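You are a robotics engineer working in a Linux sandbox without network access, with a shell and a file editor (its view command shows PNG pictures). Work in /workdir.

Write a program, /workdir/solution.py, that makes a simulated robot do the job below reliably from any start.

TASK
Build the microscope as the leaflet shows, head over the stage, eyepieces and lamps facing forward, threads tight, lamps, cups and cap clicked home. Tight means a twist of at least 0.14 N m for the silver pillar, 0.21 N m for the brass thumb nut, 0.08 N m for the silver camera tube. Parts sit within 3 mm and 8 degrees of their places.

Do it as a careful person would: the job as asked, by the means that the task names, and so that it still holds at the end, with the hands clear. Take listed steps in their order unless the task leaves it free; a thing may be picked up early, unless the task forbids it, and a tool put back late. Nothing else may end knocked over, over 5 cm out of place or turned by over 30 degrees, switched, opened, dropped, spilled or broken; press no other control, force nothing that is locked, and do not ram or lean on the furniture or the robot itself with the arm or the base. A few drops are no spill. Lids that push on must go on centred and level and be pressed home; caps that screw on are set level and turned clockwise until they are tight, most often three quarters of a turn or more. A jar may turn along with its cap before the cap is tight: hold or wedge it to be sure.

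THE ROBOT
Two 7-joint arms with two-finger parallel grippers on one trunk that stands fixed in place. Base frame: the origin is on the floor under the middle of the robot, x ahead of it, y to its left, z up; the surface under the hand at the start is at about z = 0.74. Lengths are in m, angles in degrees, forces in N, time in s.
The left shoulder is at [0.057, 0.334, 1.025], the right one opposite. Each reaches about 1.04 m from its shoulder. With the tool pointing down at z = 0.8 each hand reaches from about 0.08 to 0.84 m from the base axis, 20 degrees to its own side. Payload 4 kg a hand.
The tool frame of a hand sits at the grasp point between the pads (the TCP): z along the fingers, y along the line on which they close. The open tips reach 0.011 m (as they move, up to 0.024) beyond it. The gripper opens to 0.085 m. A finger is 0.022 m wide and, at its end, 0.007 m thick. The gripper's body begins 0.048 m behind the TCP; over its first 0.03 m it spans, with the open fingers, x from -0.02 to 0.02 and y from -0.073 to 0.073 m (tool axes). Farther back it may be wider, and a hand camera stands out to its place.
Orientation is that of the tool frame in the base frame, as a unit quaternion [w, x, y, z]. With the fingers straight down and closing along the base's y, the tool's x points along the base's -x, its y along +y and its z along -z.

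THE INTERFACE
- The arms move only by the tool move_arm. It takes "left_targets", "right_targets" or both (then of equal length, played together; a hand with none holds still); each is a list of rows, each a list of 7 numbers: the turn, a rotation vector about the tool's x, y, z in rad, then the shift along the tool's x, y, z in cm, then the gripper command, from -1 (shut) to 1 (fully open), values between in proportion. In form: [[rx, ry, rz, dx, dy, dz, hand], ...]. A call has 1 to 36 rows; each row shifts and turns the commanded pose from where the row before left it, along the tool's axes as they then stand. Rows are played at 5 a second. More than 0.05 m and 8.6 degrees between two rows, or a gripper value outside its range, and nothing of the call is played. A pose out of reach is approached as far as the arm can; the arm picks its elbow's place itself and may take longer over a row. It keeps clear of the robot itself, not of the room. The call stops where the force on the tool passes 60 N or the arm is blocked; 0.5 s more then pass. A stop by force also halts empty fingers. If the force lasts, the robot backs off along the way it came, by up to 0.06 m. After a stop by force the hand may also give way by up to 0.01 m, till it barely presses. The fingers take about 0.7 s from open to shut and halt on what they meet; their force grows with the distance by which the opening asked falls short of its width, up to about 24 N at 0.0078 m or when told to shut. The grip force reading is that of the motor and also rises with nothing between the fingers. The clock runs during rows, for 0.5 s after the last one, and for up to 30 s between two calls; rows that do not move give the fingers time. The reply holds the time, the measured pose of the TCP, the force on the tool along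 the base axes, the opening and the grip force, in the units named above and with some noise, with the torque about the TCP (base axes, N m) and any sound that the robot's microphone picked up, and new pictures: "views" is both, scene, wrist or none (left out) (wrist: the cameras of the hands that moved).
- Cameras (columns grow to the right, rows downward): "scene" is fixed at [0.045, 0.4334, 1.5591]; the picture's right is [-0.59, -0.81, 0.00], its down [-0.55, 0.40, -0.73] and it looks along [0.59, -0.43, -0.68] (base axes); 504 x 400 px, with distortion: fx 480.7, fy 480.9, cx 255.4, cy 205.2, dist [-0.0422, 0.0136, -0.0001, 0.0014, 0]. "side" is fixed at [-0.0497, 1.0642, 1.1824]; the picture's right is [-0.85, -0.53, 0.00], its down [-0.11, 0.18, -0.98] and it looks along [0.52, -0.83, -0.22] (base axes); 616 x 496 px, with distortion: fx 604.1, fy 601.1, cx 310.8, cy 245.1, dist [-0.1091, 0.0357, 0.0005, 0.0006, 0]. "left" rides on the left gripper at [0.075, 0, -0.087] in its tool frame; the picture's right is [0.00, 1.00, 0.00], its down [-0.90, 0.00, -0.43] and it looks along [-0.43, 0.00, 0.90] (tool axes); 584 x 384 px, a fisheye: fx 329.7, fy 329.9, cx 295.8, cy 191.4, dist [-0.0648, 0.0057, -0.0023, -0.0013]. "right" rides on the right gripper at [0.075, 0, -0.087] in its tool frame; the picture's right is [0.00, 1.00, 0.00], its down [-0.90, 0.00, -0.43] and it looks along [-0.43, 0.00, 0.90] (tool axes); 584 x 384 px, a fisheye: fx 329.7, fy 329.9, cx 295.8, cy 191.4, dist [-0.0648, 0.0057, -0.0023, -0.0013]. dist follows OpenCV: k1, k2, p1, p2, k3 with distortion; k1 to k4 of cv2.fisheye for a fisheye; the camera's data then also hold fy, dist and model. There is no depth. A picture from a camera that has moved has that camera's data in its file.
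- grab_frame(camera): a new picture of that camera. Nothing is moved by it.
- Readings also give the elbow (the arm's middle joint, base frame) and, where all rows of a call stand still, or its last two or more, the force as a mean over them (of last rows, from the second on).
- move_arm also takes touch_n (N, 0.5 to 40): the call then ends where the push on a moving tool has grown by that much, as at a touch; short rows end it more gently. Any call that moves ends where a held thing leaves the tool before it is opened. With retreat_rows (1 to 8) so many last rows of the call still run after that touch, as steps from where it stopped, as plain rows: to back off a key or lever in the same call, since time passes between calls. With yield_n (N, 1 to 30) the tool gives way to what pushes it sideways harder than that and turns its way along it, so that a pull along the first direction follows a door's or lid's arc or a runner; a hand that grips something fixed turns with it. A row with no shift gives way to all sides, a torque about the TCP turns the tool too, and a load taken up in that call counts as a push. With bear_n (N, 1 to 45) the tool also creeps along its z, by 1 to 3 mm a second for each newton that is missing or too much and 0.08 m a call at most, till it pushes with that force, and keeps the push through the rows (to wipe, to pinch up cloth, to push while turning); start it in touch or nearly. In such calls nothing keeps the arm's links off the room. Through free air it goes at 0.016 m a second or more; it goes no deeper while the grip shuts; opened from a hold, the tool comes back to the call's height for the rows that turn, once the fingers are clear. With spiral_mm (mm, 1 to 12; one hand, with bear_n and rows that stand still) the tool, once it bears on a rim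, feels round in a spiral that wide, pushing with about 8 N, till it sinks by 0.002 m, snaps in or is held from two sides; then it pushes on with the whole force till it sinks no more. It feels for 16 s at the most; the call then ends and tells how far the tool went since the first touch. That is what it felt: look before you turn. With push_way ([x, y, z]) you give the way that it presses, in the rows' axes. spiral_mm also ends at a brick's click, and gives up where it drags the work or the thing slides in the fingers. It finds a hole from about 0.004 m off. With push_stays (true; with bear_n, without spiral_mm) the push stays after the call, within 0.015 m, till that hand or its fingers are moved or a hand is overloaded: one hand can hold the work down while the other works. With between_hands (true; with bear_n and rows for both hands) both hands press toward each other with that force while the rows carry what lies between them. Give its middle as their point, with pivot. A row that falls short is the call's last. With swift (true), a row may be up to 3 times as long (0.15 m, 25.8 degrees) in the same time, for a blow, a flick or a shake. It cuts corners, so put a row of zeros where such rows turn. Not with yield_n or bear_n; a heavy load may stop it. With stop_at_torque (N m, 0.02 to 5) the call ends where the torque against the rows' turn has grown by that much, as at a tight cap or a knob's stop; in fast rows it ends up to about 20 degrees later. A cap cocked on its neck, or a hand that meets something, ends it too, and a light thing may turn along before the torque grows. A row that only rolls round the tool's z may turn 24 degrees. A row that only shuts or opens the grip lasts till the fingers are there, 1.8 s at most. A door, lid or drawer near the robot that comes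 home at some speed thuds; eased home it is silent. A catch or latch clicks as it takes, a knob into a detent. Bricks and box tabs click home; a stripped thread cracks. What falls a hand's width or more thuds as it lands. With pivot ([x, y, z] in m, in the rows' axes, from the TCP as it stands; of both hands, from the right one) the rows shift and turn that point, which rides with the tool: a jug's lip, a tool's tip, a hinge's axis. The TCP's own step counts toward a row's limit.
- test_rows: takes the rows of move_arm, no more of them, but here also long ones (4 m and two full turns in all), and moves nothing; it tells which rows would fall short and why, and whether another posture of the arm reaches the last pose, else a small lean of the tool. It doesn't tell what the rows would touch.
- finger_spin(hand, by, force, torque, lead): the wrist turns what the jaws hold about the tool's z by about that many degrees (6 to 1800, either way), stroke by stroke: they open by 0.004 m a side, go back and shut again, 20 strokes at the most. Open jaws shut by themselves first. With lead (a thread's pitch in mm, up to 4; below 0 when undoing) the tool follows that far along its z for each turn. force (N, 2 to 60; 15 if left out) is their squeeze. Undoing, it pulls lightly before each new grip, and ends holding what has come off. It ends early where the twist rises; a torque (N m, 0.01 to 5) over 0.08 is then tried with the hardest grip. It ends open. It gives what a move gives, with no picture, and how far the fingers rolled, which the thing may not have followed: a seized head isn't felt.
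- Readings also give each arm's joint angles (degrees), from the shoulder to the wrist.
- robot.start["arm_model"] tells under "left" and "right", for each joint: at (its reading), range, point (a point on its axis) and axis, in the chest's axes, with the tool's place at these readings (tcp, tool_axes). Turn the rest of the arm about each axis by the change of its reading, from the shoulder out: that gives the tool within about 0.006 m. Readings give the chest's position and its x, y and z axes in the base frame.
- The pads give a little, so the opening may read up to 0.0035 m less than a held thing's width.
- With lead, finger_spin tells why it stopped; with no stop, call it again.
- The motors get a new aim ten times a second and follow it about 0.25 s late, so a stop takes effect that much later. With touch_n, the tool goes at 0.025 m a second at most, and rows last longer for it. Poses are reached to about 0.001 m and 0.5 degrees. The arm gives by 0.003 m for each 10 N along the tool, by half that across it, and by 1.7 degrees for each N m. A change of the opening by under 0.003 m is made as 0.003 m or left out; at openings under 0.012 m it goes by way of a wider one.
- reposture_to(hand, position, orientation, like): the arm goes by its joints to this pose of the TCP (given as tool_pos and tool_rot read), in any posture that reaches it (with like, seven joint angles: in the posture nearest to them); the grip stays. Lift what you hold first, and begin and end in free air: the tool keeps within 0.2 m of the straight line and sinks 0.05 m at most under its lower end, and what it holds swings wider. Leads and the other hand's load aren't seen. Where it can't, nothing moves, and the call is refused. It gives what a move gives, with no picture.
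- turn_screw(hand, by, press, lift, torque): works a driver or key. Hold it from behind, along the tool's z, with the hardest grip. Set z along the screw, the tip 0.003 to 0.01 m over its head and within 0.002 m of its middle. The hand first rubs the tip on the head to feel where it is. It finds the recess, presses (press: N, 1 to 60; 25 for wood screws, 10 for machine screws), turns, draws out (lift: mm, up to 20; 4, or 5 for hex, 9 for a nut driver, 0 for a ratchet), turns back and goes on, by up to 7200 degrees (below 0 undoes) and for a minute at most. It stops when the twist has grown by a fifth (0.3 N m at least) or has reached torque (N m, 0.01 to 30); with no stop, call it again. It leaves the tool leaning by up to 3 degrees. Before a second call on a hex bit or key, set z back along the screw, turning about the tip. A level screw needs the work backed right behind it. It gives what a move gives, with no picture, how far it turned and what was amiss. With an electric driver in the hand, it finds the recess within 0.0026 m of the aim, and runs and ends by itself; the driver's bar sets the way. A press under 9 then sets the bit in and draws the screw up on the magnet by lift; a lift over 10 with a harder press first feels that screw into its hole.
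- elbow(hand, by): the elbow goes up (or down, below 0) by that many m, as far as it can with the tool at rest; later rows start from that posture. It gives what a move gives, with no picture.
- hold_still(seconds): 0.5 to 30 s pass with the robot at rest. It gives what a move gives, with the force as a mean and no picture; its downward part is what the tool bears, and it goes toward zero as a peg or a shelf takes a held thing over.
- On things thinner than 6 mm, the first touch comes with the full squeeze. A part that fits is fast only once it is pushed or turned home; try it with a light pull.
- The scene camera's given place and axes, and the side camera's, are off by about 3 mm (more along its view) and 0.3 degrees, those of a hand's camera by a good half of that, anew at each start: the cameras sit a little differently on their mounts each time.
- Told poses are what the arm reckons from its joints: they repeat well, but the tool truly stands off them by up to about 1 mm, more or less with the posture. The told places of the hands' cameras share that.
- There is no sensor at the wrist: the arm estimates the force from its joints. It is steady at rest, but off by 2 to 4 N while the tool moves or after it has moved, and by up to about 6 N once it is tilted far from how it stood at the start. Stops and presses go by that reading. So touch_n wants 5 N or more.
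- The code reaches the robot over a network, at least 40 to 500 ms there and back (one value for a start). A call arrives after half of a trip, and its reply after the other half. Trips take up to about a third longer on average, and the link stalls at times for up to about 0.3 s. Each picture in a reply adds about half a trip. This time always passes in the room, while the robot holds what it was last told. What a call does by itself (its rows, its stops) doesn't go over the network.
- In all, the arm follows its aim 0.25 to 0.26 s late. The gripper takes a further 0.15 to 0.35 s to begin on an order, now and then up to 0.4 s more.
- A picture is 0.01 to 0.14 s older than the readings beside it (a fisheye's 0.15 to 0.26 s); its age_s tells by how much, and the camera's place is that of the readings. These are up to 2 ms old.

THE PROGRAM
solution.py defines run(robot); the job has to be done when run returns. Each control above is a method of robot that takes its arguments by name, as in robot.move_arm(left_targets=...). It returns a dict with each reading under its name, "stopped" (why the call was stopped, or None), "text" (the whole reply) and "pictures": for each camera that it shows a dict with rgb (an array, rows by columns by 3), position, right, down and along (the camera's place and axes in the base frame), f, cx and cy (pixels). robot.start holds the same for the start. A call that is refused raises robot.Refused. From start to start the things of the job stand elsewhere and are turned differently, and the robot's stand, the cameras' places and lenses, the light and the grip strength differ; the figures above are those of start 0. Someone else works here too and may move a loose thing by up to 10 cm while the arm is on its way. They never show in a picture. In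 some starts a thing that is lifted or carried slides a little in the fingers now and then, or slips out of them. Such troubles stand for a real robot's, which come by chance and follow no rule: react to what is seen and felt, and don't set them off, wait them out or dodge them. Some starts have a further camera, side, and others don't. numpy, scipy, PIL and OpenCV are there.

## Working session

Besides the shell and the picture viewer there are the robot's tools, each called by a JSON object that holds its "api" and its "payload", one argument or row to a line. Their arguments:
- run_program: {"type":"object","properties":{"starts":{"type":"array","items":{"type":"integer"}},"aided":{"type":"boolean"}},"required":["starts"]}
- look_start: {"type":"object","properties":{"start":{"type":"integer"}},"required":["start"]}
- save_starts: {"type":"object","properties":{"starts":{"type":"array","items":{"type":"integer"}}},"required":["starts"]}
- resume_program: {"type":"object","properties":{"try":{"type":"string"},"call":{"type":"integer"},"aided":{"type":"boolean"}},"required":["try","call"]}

Start 0 reads:
clock: 0.0
left_tool_pos: [0.5173, 0.2967, 1.0097]
left_tool_rot: [0.0, 0.001, 1.0, 0.0]
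left_contact_force: [0.0, 0.0, 0.0]
left_torque: [0.0, 0.0, 0.0]
left_gripper_width: 0.0852
left_finger_force: 0.1
left_joint angles: [-35.3, 40.3, -72.8, 84.0, 38.5, 83.7, 142.4]
left_elbow: [0.2728, 0.492, 1.3501]
right_tool_pos: [0.5017, -0.2102, 0.9976]
right_tool_rot: [0.0, -0.002, 1.0, 0.0]
right_contact_force: [0.0, 0.0, 0.0]
right_torque: [0.0, 0.0, 0.0]
right_gripper_width: 0.0852
right_finger_force: 0.1
right_joint angles: [-19.3, 33.6, -57.4, 85.8, 28.7, 76.4, 139.7]
right_elbow: [0.273, -0.4141, 1.3781]
chest position: [0.0001, -0.0002, 1.0248]
chest axes: [[1.0, -0.0002, 0.0], [0.0002, 1.0, 0.0], [0.0, 0.0, 1.0]]
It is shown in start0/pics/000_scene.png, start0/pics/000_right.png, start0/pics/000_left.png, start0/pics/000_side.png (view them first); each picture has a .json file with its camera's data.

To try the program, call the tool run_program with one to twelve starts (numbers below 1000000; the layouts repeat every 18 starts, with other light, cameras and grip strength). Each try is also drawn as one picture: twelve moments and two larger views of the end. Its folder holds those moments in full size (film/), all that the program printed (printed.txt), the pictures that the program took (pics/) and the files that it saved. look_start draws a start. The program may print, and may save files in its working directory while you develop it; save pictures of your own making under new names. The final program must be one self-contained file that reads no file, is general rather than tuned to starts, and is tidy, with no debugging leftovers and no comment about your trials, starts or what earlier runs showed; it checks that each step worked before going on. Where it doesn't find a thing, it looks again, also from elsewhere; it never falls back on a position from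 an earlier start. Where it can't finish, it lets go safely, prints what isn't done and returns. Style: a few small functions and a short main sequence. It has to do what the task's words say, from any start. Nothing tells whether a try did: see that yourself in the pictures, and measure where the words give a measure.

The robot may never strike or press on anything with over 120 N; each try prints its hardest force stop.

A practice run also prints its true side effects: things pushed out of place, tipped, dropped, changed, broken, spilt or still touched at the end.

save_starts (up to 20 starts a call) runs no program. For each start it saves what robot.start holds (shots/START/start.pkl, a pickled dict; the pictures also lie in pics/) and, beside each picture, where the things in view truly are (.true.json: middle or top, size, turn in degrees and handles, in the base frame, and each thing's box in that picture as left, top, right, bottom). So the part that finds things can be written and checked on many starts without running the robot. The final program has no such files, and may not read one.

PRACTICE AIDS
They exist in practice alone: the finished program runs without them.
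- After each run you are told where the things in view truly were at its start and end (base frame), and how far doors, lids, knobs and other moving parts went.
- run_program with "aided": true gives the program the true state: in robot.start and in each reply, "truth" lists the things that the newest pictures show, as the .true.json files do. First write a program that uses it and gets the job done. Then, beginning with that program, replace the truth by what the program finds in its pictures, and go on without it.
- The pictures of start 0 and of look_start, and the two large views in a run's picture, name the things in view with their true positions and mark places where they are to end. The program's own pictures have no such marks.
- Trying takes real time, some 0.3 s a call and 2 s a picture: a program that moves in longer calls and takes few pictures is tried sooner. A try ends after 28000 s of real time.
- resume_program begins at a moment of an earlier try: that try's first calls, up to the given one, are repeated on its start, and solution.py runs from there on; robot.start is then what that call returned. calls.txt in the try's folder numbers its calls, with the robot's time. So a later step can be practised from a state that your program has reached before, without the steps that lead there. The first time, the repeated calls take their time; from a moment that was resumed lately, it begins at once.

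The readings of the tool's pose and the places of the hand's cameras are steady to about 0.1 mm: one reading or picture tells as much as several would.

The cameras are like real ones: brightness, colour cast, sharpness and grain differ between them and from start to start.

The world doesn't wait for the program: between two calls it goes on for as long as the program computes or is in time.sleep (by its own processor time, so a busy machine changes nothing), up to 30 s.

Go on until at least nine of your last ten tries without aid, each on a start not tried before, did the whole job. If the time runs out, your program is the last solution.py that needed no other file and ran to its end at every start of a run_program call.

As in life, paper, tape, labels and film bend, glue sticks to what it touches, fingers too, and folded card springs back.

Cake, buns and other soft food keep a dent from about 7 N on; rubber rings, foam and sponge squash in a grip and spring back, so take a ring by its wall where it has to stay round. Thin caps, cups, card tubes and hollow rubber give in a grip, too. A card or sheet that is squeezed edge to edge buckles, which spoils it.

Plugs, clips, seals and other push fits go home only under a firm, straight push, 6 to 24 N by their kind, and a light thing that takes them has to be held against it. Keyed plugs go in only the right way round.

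```bash
cd /workdir && ls -laR . | head -50 && for f in start0/pics/*.json; do echo $f; cat $f; echo; done; nproc; free -g; python3 -c "import cv2, scipy, numpy; print(cv2.__version__, scipy.__version__, numpy.__version__)"
```

```text
.:
total 16
drwxr-xr-x  4 agent agent 4096 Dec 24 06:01 .
drwxr-xr-x 22 root  root  4096 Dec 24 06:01 ..
drwxr-xr-x  2 agent agent 4096 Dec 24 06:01 pics
drwxr-xr-x  3 agent agent 4096 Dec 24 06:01 start0

./pics:
total 8
drwxr-xr-x 2 agent agent 4096 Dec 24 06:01 .
drwxr-xr-x 4 agent agent 4096 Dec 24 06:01 ..

./start0:
total 12
drwxr-xr-x 3 agent agent 4096 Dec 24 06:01 .
drwxr-xr-x 4 agent agent 4096 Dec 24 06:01 ..
drwxr-xr-x 2 agent agent 4096 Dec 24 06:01 pics

./start0/pics:
total 1324
drwxr-xr-x 2 agent agent   4096 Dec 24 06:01 .
drwxr-xr-x 3 agent agent   4096 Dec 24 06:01 ..
-rw-r--r-- 1 agent agent    274 Jan  1  1970 000_left.json
-rw-r--r-- 1 agent agent 351193 Jan  1  1970 000_left.png
-rw-r--r-- 1 agent agent    274 Jan  1  1970 000_right.json
-rw-r--r-- 1 agent agent 299806 Jan  1  1970 000_right.png
-rw-r--r-- 1 agent agent    275 Jan  1  1970 000_scene.json
-rw-r--r-- 1 agent agent 269430 Jan  1  1970 000_scene.png
-rw-r--r-- 1 agent agent    278 Jan  1  1970 000_side.json
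-rw-r--r-- 1 agent agent 402011 Jan  1  1970 000_side.png
start0/pics/000_left.json
{"position": [0.4425, 0.2974, 1.0978], "right": [0.0009, 1.0, 0.0001], "down": [0.9021, -0.0008, 0.4316], "along": [0.4316, -0.0003, -0.9021], "f": 329.7, "cx": 295.8, "cy": 191.4, "fy": 329.9, "dist": [-0.0648, 0.0057, -0.0023, -0.0013], "model": "fisheye", "age_s": 0.222}
start0/pics/000_right.json
{"position": [0.4264, -0.2109, 1.0849], "right": [-0.0047, 1.0, -0.0001], "down": [0.9025, 0.0043, 0.4306], "along": [0.4306, 0.0019, -0.9025], "f": 329.7, "cx": 295.8, "cy": 191.4, "fy": 329.9, "dist": [-0.0648, 0.0057, -0.0023, -0.0013], "model": "fisheye", "age_s": 0.21}
start0/pics/000_scene.json
{"position": [0.045, 0.4334, 1.5591], "right": [-0.5909, -0.8068, 0.0], "down": [-0.5492, 0.4022, -0.7326], "along": [0.591, -0.4328, -0.6807], "f": 480.7, "cx": 255.4, "cy": 205.2, "fy": 480.9, "dist": [-0.0422, 0.0136, -0.0001, 0.0014, 0], "model": "radial", "age_s": 0.04}
start0/pics/000_side.json
{"position": [-0.0497, 1.0642, 1.1824], "right": [-0.8494, -0.5278, 0.0], "down": [-0.1146, 0.1845, -0.9761], "along": [0.5152, -0.8291, -0.2172], "f": 604.1, "cx": 310.8, "cy": 245.1, "fy": 601.1, "dist": [-0.1091, 0.0357, 0.0005, 0.0006, 0], "model": "radial", "age_s": 0.055}
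2
               total        used        free      shared  buff/cache   available
Mem:               3           0           3           0           0           3
Swap:              0           0           0
4.12.0 1.16.1 2.3.5
```

View /workdir/start0/pics/000_scene.png

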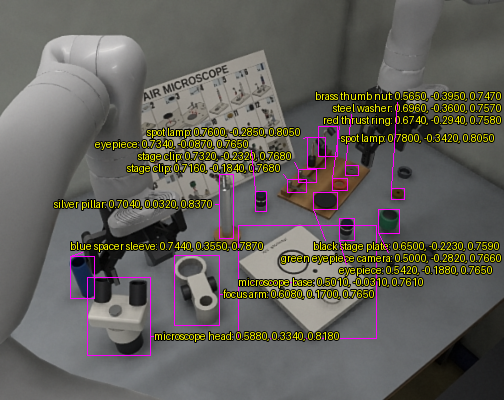

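View /workdir/start0/pics/000_right.png

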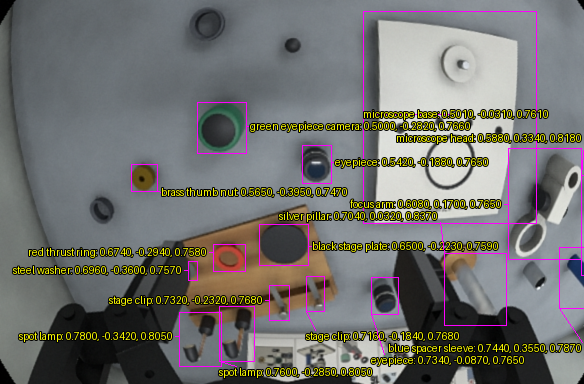

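View /workdir/start0/pics/000_left.png

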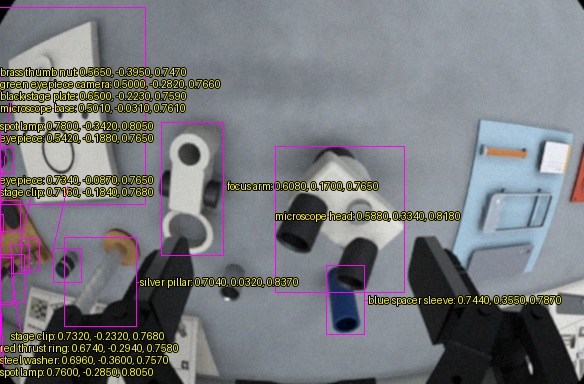

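View /workdir/start0/pics/000_side.png

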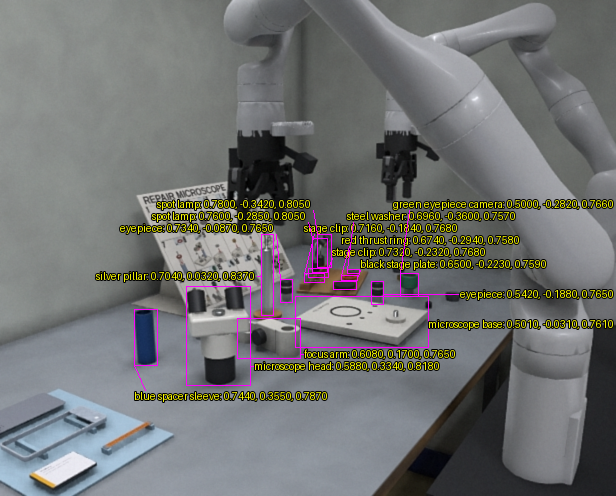

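{"api": "save_starts", "payload": {
  "starts": [0,1,2,3,4,5,6,7,8,9,10,11,12,13,14,15,16,17]
}}

```text
shots/0: start.pkl, pics/000_scene.true.json, pics/000_right.true.json, pics/000_left.true.json, pics/000_side.true.json
shots/1: start.pkl, pics/000_scene.true.json, pics/000_right.true.json, pics/000_left.true.json, pics/000_side.true.json
shots/2: start.pkl, pics/000_scene.true.json, pics/000_right.true.json, pics/000_left.true.json, pics/000_side.true.json
shots/3: start.pkl, pics/000_scene.true.json, pics/000_right.true.json, pics/000_left.true.json, pics/000_side.true.json
shots/4: start.pkl, pics/000_scene.true.json, pics/000_right.true.json, pics/000_left.true.json, pics/000_side.true.json
shots/5: start.pkl, pics/000_scene.true.json, pics/000_right.true.json, pics/000_left.true.json, pics/000_side.true.json
shots/6: start.pkl, pics/000_scene.true.json, pics/000_right.true.json, pics/000_left.true.json, pics/000_side.true.json
shots/7: start.pkl, pics/000_scene.true.json, pics/000_right.true.json, pics/000_left.true.json, pics/000_side.true.json
shots/8: start.pkl, pics/000_scene.true.json, pics/000_right.true.json, pics/000_left.true.json, pics/000_side.true.json
shots/9: start.pkl, pics/000_scene.true.json, pics/000_right.true.json, pics/000_left.true.json, pics/000_side.true.json
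shots/10: start.pkl, pics/000_scene.true.json, pics/000_right.true.json, pics/000_left.true.json, pics/000_side.true.json
shots/11: start.pkl, pics/000_scene.true.json, pics/000_right.true.json, pics/000_left.true.json, pics/000_side.true.json
shots/12: start.pkl, pics/000_scene.true.json, pics/000_right.true.json, pics/000_left.true.json, pics/000_side.true.json
shots/13: start.pkl, pics/000_scene.true.json, pics/000_right.true.json, pics/000_left.true.json, pics/000_side.true.json
shots/14: start.pkl, pics/000_scene.true.json, pics/000_right.true.json, pics/000_left.true.json, pics/000_side.true.json
shots/15: start.pkl, pics/000_scene.true.json, pics/000_right.true.json, pics/000_left.true.json, pics/000_side.true.json
shots/16: start.pkl, pics/000_scene.true.json, pics/000_right.true.json, pics/000_left.true.json, pics/000_side.true.json
shots/17: start.pkl, pics/000_scene.true.json, pics/000_right.true.json, pics/000_left.true.json, pics/000_side.true.json
```

```bash
cd /workdir && ls shots/0 shots/0/pics; for f in shots/0/pics/*.true.json; do echo $f; cat $f; echo; done; python3 -c "
import pickle
s=pickle.load(open('shots/0/start.pkl','rb'))
for k,v in s.items():
    if k=='pictures':
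        for c,p in v.items(): print(c,{a:(b if a!='rgb' else b.shape) for a,b in p.items()})
    else: print(k,v)
"
```

```text
shots/0:
pics
start.pkl

shots/0/pics:
000_left.json
000_left.png
000_left.true.json
000_right.json
000_right.png
000_right.true.json
000_scene.json
000_scene.png
000_scene.true.json
000_side.json
000_side.png
000_side.true.json
shots/0/pics/000_left.true.json
{"time_s": 0.0, "things": [{"name": "microscope base", "centre": [0.501, -0.031, 0.761], "size": [0.18, 0.23, 0.043], "yaw": 93.0, "tilt": 0, "foot_top_z": [0.74, 0.783], "box": [-8, 7, 145, 204]}, {"name": "black stage plate", "centre": [0.65, -0.223, 0.759], "size": [0.058, 0.058, 0.006], "yaw": -71.0, "tilt": 0, "foot_top_z": [0.756, 0.762], "box": [0, 200, 20, 231]}, {"name": "stage clip", "centre": [0.716, -0.184, 0.768], "size": [0.013, 0.052, 0.035], "yaw": -71.0, "tilt": 0, "foot_top_z": [0.751, 0.786], "box": [21, 239, 39, 270]}, {"name": "stage clip", "centre": [0.732, -0.232, 0.768], "size": [0.013, 0.052, 0.035], "yaw": -71.0, "tilt": 0, "foot_top_z": [0.751, 0.786], "box": [11, 244, 29, 273]}, {"name": "blue spacer sleeve", "centre": [0.744, 0.355, 0.787], "size": [0.034, 0.034, 0.095], "yaw": 81.0, "tilt": 0, "foot_top_z": [0.74, 0.835], "box": [326, 265, 364, 334]}, {"name": "red thrust ring", "centre": [0.674, -0.294, 0.758], "size": [0.04, 0.04, 0.004], "yaw": -71.0, "tilt": 0, "foot_top_z": [0.756, 0.76], "box": [-9, 214, 3, 234]}, {"name": "focus arm", "centre": [0.608, 0.17, 0.765], "size": [0.07, 0.171, 0.05], "yaw": 76.0, "tilt": 0, "foot_top_z": [0.74, 0.79], "box": [161, 122, 223, 255]}, {"name": "steel washer", "centre": [0.696, -0.36, 0.757], "size": [0.034, 0.034, 0.003], "yaw": -71.0, "tilt": 0, "foot_top_z": [0.756, 0.759], "box": [-17, 223, -8, 239]}, {"name":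 "microscope head", "centre": [0.588, 0.334, 0.818], "size": [0.096, 0.078, 0.156], "yaw": 48.0, "tilt": 0, "foot_top_z": [0.74, 0.896], "box": [275, 146, 404, 292]}, {"name": "green eyepiece camera", "centre": [0.5, -0.282, 0.766], "size": [0.044, 0.044, 0.052], "yaw": 91.0, "tilt": 0, "foot_top_z": [0.74, 0.792], "box": [-40, 125, -14, 159]}, {"name": "eyepiece", "centre": [0.734, -0.087, 0.765], "size": [0.029, 0.029, 0.05], "yaw": 110.0, "tilt": 0, "foot_top_z": [0.74, 0.79], "box": [53, 248, 81, 282]}, {"name": "eyepiece", "centre": [0.542, -0.188, 0.765], "size": [0.029, 0.029, 0.05], "yaw": 4.0, "tilt": 0, "foot_top_z": [0.74, 0.79], "box": [-12, 147, 13, 173]}, {"name": "spot lamp", "centre": [0.76, -0.285, 0.805], "size": [0.022, 0.042, 0.102], "yaw": -71.0, "tilt": 0, "foot_top_z": [0.754, 0.856], "box": [-17, 254, 24, 302]}, {"name": "spot lamp", "centre": [0.78, -0.342, 0.805], "size": [0.022, 0.042, 0.102], "yaw": -71.0, "tilt": 0, "foot_top_z": [0.754, 0.856], "box": [-24, 257, 13, 304]}, {"name": "silver pillar", "centre": [0.704, 0.032, 0.837], "size": [0.025, 0.025, 0.178], "yaw": -125.0, "tilt": 0, "foot_top_z": [0.748, 0.926], "box": [64, 237, 136, 326]}, {"name": "brass thumb nut", "centre": [0.565, -0.395, 0.747], "size": [0.032, 0.032, 0.014], "yaw": 177.0, "tilt": 0, "foot_top_z": [0.74, 0.754], "box": [-38, 165, -29, 181]}]}
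shots/0/pics/000_right.true.json
{"time_s": 0.0, "things": [{"name": "microscope base", "centre": [0.501, -0.031, 0.761], "size": [0.18, 0.23, 0.043], "yaw": 93.0, "tilt": 0, "foot_top_z": [0.74, 0.783], "box": [363, 11, 536, 223]}, {"name": "black stage plate", "centre": [0.65, -0.223, 0.759], "size": [0.058, 0.058, 0.006], "yaw": -71.0, "tilt": 0, "foot_top_z": [0.756, 0.762], "box": [259, 224, 308, 265]}, {"name": "stage clip", "centre": [0.716, -0.184, 0.768], "size": [0.013, 0.052, 0.035], "yaw": -71.0, "tilt": 0, "foot_top_z": [0.751, 0.786], "box": [306, 276, 324, 311]}, {"name": "stage clip", "centre": [0.732, -0.232, 0.768], "size": [0.013, 0.052, 0.035], "yaw": -71.0, "tilt": 0, "foot_top_z": [0.751, 0.786], "box": [269, 285, 289, 320]}, {"name": "blue spacer sleeve", "centre": [0.744, 0.355, 0.787], "size": [0.034, 0.034, 0.095], "yaw": 81.0, "tilt": 0, "foot_top_z": [0.74, 0.835], "box": [559, 247, 605, 308]}, {"name": "red thrust ring", "centre": [0.674, -0.294, 0.758], "size": [0.04, 0.04, 0.004], "yaw": -71.0, "tilt": 0, "foot_top_z": [0.756, 0.76], "box": [213, 244, 245, 271]}, {"name": "focus arm", "centre": [0.608, 0.17, 0.765], "size": [0.07, 0.171, 0.05], "yaw": 76.0, "tilt": 0, "foot_top_z": [0.74, 0.79], "box": [508, 148, 581, 259]}, {"name": "steel washer", "centre": [0.696, -0.36, 0.757], "size": [0.034, 0.034, 0.003], "yaw": -71.0, "tilt": 0, "foot_top_z": [0.756, 0.759], "box": [188, 261, 197, 280]}, {"name": "microscope head", "centre": [0.588, 0.334, 0.818], "size": [0.096, 0.078, 0.156], "yaw": 48.0, "tilt": 0, "foot_top_z": [0.74, 0.896], "box": [581, 175, 639, 275]}, {"name": "green eyepiece camera", "centre": [0.5, -0.282, 0.766], "size": [0.044, 0.044, 0.052], "yaw": 91.0, "tilt": 0, "foot_top_z": [0.74, 0.792], "box": [197, 102, 246, 153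]}, {"name": "eyepiece", "centre": [0.734, -0.087, 0.765], "size": [0.029, 0.029, 0.05], "yaw": 110.0, "tilt": 0, "foot_top_z": [0.74, 0.79], "box": [371, 277, 398, 314]}, {"name": "eyepiece", "centre": [0.542, -0.188, 0.765], "size": [0.029, 0.029, 0.05], "yaw": 4.0, "tilt": 0, "foot_top_z": [0.74, 0.79], "box": [302, 145, 331, 183]}, {"name": "spot lamp", "centre": [0.76, -0.285, 0.805], "size": [0.022, 0.042, 0.102], "yaw": -71.0, "tilt": 0, "foot_top_z": [0.754, 0.856], "box": [219, 306, 254, 361]}, {"name": "spot lamp", "centre": [0.78, -0.342, 0.805], "size": [0.022, 0.042, 0.102], "yaw": -71.0, "tilt": 0, "foot_top_z": [0.754, 0.856], "box": [179, 312, 221, 366]}, {"name": "silver pillar", "centre": [0.704, 0.032, 0.837], "size": [0.025, 0.025, 0.178], "yaw": -125.0, "tilt": 0, "foot_top_z": [0.748, 0.926], "box": [444, 253, 506, 325]}, {"name": "brass thumb nut", "centre": [0.565, -0.395, 0.747], "size": [0.032, 0.032, 0.014], "yaw": 177.0, "tilt": 0, "foot_top_z": [0.74, 0.754], "box": [131, 164, 157, 191]}]}
shots/0/pics/000_scene.true.json
{"time_s": 0.0, "things": [{"name": "microscope base", "centre": [0.501, -0.031, 0.761], "size": [0.18, 0.23, 0.043], "yaw": 93.0, "tilt": 0, "foot_top_z": [0.74, 0.783], "box": [238, 225, 376, 338]}, {"name": "black stage plate", "centre": [0.65, -0.223, 0.759], "size": [0.058, 0.058, 0.006], "yaw": -71.0, "tilt": 0, "foot_top_z": [0.756, 0.762], "box": [313, 192, 337, 209]}, {"name": "stage clip", "centre": [0.716, -0.184, 0.768], "size": [0.013, 0.052, 0.035], "yaw": -71.0, "tilt": 0, "foot_top_z": [0.751, 0.786], "box": [287, 179, 306, 192]}, {"name": "stage clip", "centre": [0.732, -0.232, 0.768], "size": [0.013, 0.052, 0.035], "yaw": -71.0, "tilt": 0, "foot_top_z": [0.751, 0.786], "box": [298, 169, 316, 182]}, {"name":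 "blue spacer sleeve", "centre": [0.744, 0.355, 0.787], "size": [0.034, 0.034, 0.095], "yaw": 81.0, "tilt": 0, "foot_top_z": [0.74, 0.835], "box": [70, 256, 94, 298]}, {"name": "red thrust ring", "centre": [0.674, -0.294, 0.758], "size": [0.04, 0.04, 0.004], "yaw": -71.0, "tilt": 0, "foot_top_z": [0.756, 0.76], "box": [332, 178, 347, 190]}, {"name": "focus arm", "centre": [0.608, 0.17, 0.765], "size": [0.07, 0.171, 0.05], "yaw": 76.0, "tilt": 0, "foot_top_z": [0.74, 0.79], "box": [174, 255, 219, 325]}, {"name": "steel washer", "centre": [0.696, -0.36, 0.757], "size": [0.034, 0.034, 0.003], "yaw": -71.0, "tilt": 0, "foot_top_z": [0.756, 0.759], "box": [345, 165, 358, 175]}, {"name": "microscope head", "centre": [0.588, 0.334, 0.818], "size": [0.096, 0.078, 0.156], "yaw": 48.0, "tilt": 0, "foot_top_z": [0.74, 0.896], "box": [87, 277, 150, 355]}, {"name": "green eyepiece camera", "centre": [0.5, -0.282, 0.766], "size": [0.044, 0.044, 0.052], "yaw": 91.0, "tilt": 0, "foot_top_z": [0.74, 0.792], "box": [378, 209, 399, 233]}, {"name": "eyepiece", "centre": [0.734, -0.087, 0.765], "size": [0.029, 0.029, 0.05], "yaw": 110.0, "tilt": 0, "foot_top_z": [0.74, 0.79], "box": [255, 191, 266, 211]}, {"name": "eyepiece", "centre": [0.542, -0.188, 0.765], "size": [0.029, 0.029, 0.05], "yaw": 4.0, "tilt": 0, "foot_top_z": [0.74, 0.79], "box": [339, 218, 354, 240]}, {"name": "spot lamp", "centre": [0.76, -0.285, 0.805], "size": [0.022, 0.042, 0.102], "yaw": -71.0, "tilt": 0, "foot_top_z": [0.754, 0.856], "box": [307, 137, 325, 168]}, {"name": "spot lamp", "centre": [0.78, -0.342, 0.805], "size": [0.022, 0.042, 0.102], "yaw": -71.0, "tilt": 0, "foot_top_z": [0.754, 0.856], "box": [318, 126, 337, 156]}, {"name": "silver pillar", "centre": [0.704, 0.032, 0.837], "size": [0.025, 0.025, 0.178],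 "yaw": -125.0, "tilt": 0, "foot_top_z": [0.748, 0.926], "box": [219, 174, 233, 238]}, {"name": "brass thumb nut", "centre": [0.565, -0.395, 0.747], "size": [0.032, 0.032, 0.014], "yaw": 177.0, "tilt": 0, "foot_top_z": [0.74, 0.754], "box": [391, 188, 404, 199]}]}
shots/0/pics/000_side.true.json
{"time_s": 0.0, "things": [{"name": "microscope base", "centre": [0.501, -0.031, 0.761], "size": [0.18, 0.23, 0.043], "yaw": 93.0, "tilt": 0, "foot_top_z": [0.74, 0.783], "box": [295, 296, 428, 347]}, {"name": "black stage plate", "centre": [0.65, -0.223, 0.759], "size": [0.058, 0.058, 0.006], "yaw": -71.0, "tilt": 0, "foot_top_z": [0.756, 0.762], "box": [333, 281, 356, 289]}, {"name": "stage clip", "centre": [0.716, -0.184, 0.768], "size": [0.013, 0.052, 0.035], "yaw": -71.0, "tilt": 0, "foot_top_z": [0.751, 0.786], "box": [304, 273, 324, 282]}, {"name": "stage clip", "centre": [0.732, -0.232, 0.768], "size": [0.013, 0.052, 0.035], "yaw": -71.0, "tilt": 0, "foot_top_z": [0.751, 0.786], "box": [308, 268, 328, 277]}, {"name": "blue spacer sleeve", "centre": [0.744, 0.355, 0.787], "size": [0.034, 0.034, 0.095], "yaw": 81.0, "tilt": 0, "foot_top_z": [0.74, 0.835], "box": [134, 309, 157, 365]}, {"name": "red thrust ring", "centre": [0.674, -0.294, 0.758], "size": [0.04, 0.04, 0.004], "yaw": -71.0, "tilt": 0, "foot_top_z": [0.756, 0.76], "box": [341, 275, 357, 280]}, {"name": "focus arm", "centre": [0.608, 0.17, 0.765], "size": [0.07, 0.171, 0.05], "yaw": 76.0, "tilt": 0, "foot_top_z": [0.74, 0.79], "box": [237, 318, 300, 358]}, {"name": "steel washer", "centre": [0.696, -0.36, 0.757], "size": [0.034, 0.034, 0.003], "yaw": -71.0, "tilt": 0, "foot_top_z": [0.756, 0.759], "box": [347, 269, 359, 273]}, {"name": "microscope head", "centre": [0.588, 0.334, 0.818], "size": [0.096, 0.078, 0.156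], "yaw": 48.0, "tilt": 0, "foot_top_z": [0.74, 0.896], "box": [186, 286, 250, 385]}, {"name": "green eyepiece camera", "centre": [0.5, -0.282, 0.766], "size": [0.044, 0.044, 0.052], "yaw": 91.0, "tilt": 0, "foot_top_z": [0.74, 0.792], "box": [400, 273, 418, 296]}, {"name": "eyepiece", "centre": [0.734, -0.087, 0.765], "size": [0.029, 0.029, 0.05], "yaw": 110.0, "tilt": 0, "foot_top_z": [0.74, 0.79], "box": [280, 279, 292, 302]}, {"name": "eyepiece", "centre": [0.542, -0.188, 0.765], "size": [0.029, 0.029, 0.05], "yaw": 4.0, "tilt": 0, "foot_top_z": [0.74, 0.79], "box": [371, 281, 383, 304]}, {"name": "spot lamp", "centre": [0.76, -0.285, 0.805], "size": [0.022, 0.042, 0.102], "yaw": -71.0, "tilt": 0, "foot_top_z": [0.754, 0.856], "box": [312, 238, 327, 272]}, {"name": "spot lamp", "centre": [0.78, -0.342, 0.805], "size": [0.022, 0.042, 0.102], "yaw": -71.0, "tilt": 0, "foot_top_z": [0.754, 0.856], "box": [317, 234, 331, 267]}, {"name": "silver pillar", "centre": [0.704, 0.032, 0.837], "size": [0.025, 0.025, 0.178], "yaw": -125.0, "tilt": 0, "foot_top_z": [0.748, 0.926], "box": [261, 234, 273, 315]}, {"name": "brass thumb nut", "centre": [0.565, -0.395, 0.747], "size": [0.032, 0.032, 0.014], "yaw": 177.0, "tilt": 0, "foot_top_z": [0.74, 0.754]}]}
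stopped None
text clock: 0.0
left_tool_pos: [0.5173, 0.2967, 1.0097]
left_tool_rot: [0.0, 0.001, 1.0, 0.0]
left_contact_force: [0.0, 0.0, 0.0]
left_torque: [0.0, 0.0, 0.0]
left_gripper_width: 0.0852
left_finger_force: 0.1
left_joint angles: [-35.3, 40.3, -72.8, 84.0, 38.5, 83.7, 142.4]
left_elbow: [0.2728, 0.492, 1.3501]
right_tool_pos: [0.5017, -0.2102, 0.9976]
right_tool_rot: [0.0, -0.002, 1.0, 0.0]
right_contact_force: [0.0, 0.0, 0.0]
right_torque: [0.0, 0.0, 0.0]
right_gripper_width: 0.0852
right_finger_force: 0.1
right_joint angles: [-19.3, 33.6, -57.4, 85.8, 28.7, 76.4, 139.7]
right_elbow: [0.273, -0.4141, 1.3781]
chest position: [0.0001, -0.0002, 1.0248]
chest axes: [[1.0, -0.0002, 0.0], [0.0002, 1.0, 0.0], [0.0, 0.0, 1.0]]
clock 0.0
left_tool_pos [0.5173, 0.2967, 1.0097]
left_tool_rot [0.0, 0.001, 1.0, 0.0]
left_contact_force [0.0, 0.0, 0.0]
left_torque [0.0, 0.0, 0.0]
left_gripper_width 0.0852
left_finger_force 0.1
left_joint angles [-35.3, 40.3, -72.8, 84.0, 38.5, 83.7, 142.4]
left_elbow [0.2728, 0.492, 1.3501]
right_tool_pos [0.5017, -0.2102, 0.9976]
right_tool_rot [0.0, -0.002, 1.0, 0.0]
right_contact_force [0.0, 0.0, 0.0]
right_torque [0.0, 0.0, 0.0]
right_gripper_width 0.0852
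right_finger_force 0.1
right_joint angles [-19.3, 33.6, -57.4, 85.8, 28.7, 76.4, 139.7]
right_elbow [0.273, -0.4141, 1.3781]
chest position [0.0001, -0.0002, 1.0248]
chest axes [[1.0, -0.0002, 0.0], [0.0002, 1.0, 0.0], [0.0, 0.0, 1.0]]
scene {'position': array([0.045 , 0.4334, 1.5591]), 'right': array([-0.5909, -0.8068,  0.    ]), 'down': array([-0.5492,  0.4022, -0.7326]), 'along': array([ 0.591 , -0.4328, -0.6807]), 'f': 480.7, 'cx': 255.4, 'cy': 205.2, 'fy': 480.9, 'dist': array([-0.0422,  0.0136, -0.0001,  0.0014,  0.    ]), 'model': 'radial', 'age_s': 0.04, 'rgb': (400, 504, 3)}
right {'position': array([ 0.4264, -0.2109,  1.0849]), 'right': array([-4.7e-03,  1.0e+00, -1.0e-04]), 'down': array([0.9025, 0.0043, 0.4306]), 'along': array([ 0.4306,  0.0019, -0.9025]), 'f': 329.7, 'cx': 295.8, 'cy': 191.4, 'fy': 329.9, 'dist': array([-0.0648,  0.0057, -0.0023, -0.0013]), 'model': 'fisheye', 'age_s': 0.21, 'rgb': (384, 584, 3)}
left {'position': array([0.4425, 0.2974, 1.0978]), 'right': array([9.e-04, 1.e+00, 1.e-04]), 'down': array([ 9.021e-01, -8.000e-04,  4.316e-01]), 'along': array([ 4.316e-01, -3.000e-04, -9.021e-01]), 'f': 329.7, 'cx': 295.8, 'cy': 191.4, 'fy': 329.9, 'dist': array([-0.0648,  0.0057, -0.0023, -0.0013]), 'model': 'fisheye', 'age_s': 0.222, 'rgb': (384, 584, 3)}
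side {'position': array([-0.0497,  1.0642,  1.1824]), 'right': array([-0.8494, -0.5278,  0.    ]), 'down': array([-0.1146,  0.1845, -0.9761]), 'along': array([ 0.5152, -0.8291, -0.2172]), 'f': 604.1, 'cx': 310.8, 'cy': 245.1, 'fy': 601.1, 'dist': array([-0.1091,  0.0357,  0.0005,  0.0006,  0.    ]), 'model': 'radial', 'age_s': 0.055, 'rgb': (496, 616, 3)}
arm_model {'left': {'at': [-35.25, 40.28, -72.84, 83.96, 38.46, 83.68, 142.37], 'range': [[-175.0, 175.0], [-126.0, 126.0], [-175.0, 175.0], [2.0, 145.0], [-175.0, 175.0], [-117.0, 117.0], [-175.0, 175.0]], 'point': [[0.06, 0.33, -0.1284], [0.0569, 0.3344, 0.0], [0.1643, 0.4181, 0.1605], [0.2726, 0.4924, 0.3249], [0.4339, 0.3616, 0.3061], [0.5172, 0.2971, 0.2945], [0.5172, 0.297, 0.127]], 'axis': [[0.0, 0.0, -1.0], [-0.5772, 0.8166, 0.0], [0.5279, 0.3732, 0.7629], [0.4249, 0.6617, -0.6177], [0.7868, -0.6074, -0.1095], [0.6112, 0.7915, 0.0007], [0.0009, 0.0003, -1.0]], 'slides': [False, False, False, False, False, False, False], 'tcp': [0.5173, 0.297, -0.015], 'tool_axes': [[-1.0, 0.0008, -0.0009], [0.0008, 1.0, 0.0003], [0.0009, 0.0003, -1.0]]}, 'right': {'at': [-19.34, 33.63, -57.44, 85.78, 28.7, 76.36, 139.71], 'range': [[-175.0, 175.0], [-126.0, 126.0], [-175.0, 175.0], [2.0, 145.0], [-175.0, 175.0], [-117.0, 117.0], [-175.0, 175.0]], 'point': [[0.06, -0.33, -0.1284], [0.0582, -0.3351, 0.0], [0.1661, -0.3797, 0.1752], [0.2729, -0.4135, 0.3533], [0.4238, -0.2772, 0.3071], [0.5019, -0.2101, 0.2821], [0.5017, -0.21, 0.1146]], 'axis': [[0.0, 0.0, 1.0], [0.3311, 0.9436, 0.0], [-0.5226, 0.1834, -0.8326], [-0.484, 0.7401, 0.4669], [-0.7384, -0.6317, 0.236], [-0.65, 0.7599, 0.0003], [0.0003, -0.0001, 1.0]], 'slides': [False, False, False, False, False, False, False], 'tcp': [0.5017, -0.21, -0.0274], 'tool_axes': [[-1.0, -0.0044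, 0.0003], [-0.0044, 1.0, 0.0001], [-0.0003, 0.0001, -1.0]]}}
```

```bash
cd /workdir && mkdir -p v && python3 -c "
import pickle,cv2,numpy as np
for i in range(18):
    s=pickle.load(open(f'shots/{i}/start.pkl','rb'))
    print(i, list(s['pictures'].keys()), s['left_tool_pos'], s['right_tool_pos'], s['chest position'])
s=pickle.load(open('shots/0/start.pkl','rb'))
for c,p in s['pictures'].items():
    im=cv2.resize(p['rgb'][:,:,::-1],None,fx=3,fy=3,interpolation=cv2.INTER_CUBIC)
    cv2.imwrite(f'v/s0_{c}.png',im)
"
```

```text
0 ['scene', 'right', 'left', 'side'] [0.5173, 0.2967, 1.0097] [0.5017, -0.2102, 0.9976] [0.0001, -0.0002, 1.0248]
1 ['scene', 'right', 'left', 'side'] [0.5145, 0.1741, 1.0234] [0.4776, -0.2592, 1.0356] [-0.0001, 0.0001, 1.0246]
2 ['scene', 'right', 'left', 'side'] [0.4213, 0.1841, 1.0677] [0.5069, -0.1951, 0.9889] [-0.0, -0.0, 1.0247]
3 ['scene', 'right', 'left', 'side'] [0.5098, 0.1879, 1.0353] [0.3179, -0.5646, 1.064] [0.0, 0.0, 1.0249]
4 ['scene', 'right', 'left', 'side'] [0.5066, 0.1953, 1.0313] [0.5076, -0.1934, 0.9946] [0.0, 0.0001, 1.0248]
5 ['scene', 'right', 'left', 'side'] [0.464, 0.2831, 1.0916] [0.499, -0.2165, 0.9947] [-0.0, -0.0001, 1.0247]
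6 ['scene', 'right', 'left', 'side'] [0.5337, 0.101, 1.0206] [0.446, -0.311, 1.0423] [-0.0003, 0.0001, 1.0249]
7 ['scene', 'right', 'left', 'side'] [0.5366, 0.0873, 1.0191] [0.5599, -0.3722, 1.0108] [-0.0, -0.0001, 1.0247]
8 ['scene', 'right', 'left', 'side'] [0.533, 0.1061, 0.9972] [0.2761, -0.6024, 1.0724] [0.0001, -0.0001, 1.0248]
9 ['scene', 'right', 'left', 'side'] [0.5129, 0.1795, 1.029] [0.412, -0.2042, 1.0821] [0.0001, -0.0002, 1.0247]
10 ['scene', 'right', 'left', 'side'] [0.4908, 0.2335, 1.0373] [0.4343, -0.1511, 1.0551] [-0.0001, -0.0001, 1.0248]
11 ['scene', 'right', 'left', 'side'] [0.5217, 0.1525, 0.9858] [0.4724, -0.2685, 1.0894] [-0.0002, 0.0001, 1.0248]
12 ['scene', 'right', 'left', 'side'] [0.4532, 0.0779, 1.0596] [0.4449, -0.3121, 1.0458] [0.0001, -0.0, 1.0248]
13 ['scene', 'right', 'left', 'side'] [0.5287, 0.3372, 0.9877] [0.4569, -0.0538, 0.9962] [-0.0, -0.0, 1.0248]
14 ['scene', 'right', 'left', 'side'] [0.5143, 0.3462, 1.0859] [0.4508, -0.0907, 1.0818] [-0.0, -0.0001, 1.0248]
15 ['scene', 'right', 'left', 'side'] [0.5479, 0.3066, 0.9941] [0.5158, -0.1697, 1.0031] [0.0001, 0.0001, 1.0249]
16 ['scene', 'right', 'left', 'side'] [0.5463, 0.3066, 0.9845] [0.5022, -0.208, 0.9956] [0.0, -0.0, 1.0249]
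17 ['scene', 'right', 'left', 'side'] [0.4395, 0.1343, 1.0518] [0.4226, -0.1814, 1.0898] [-0.0001, -0.0, 1.0249]
```

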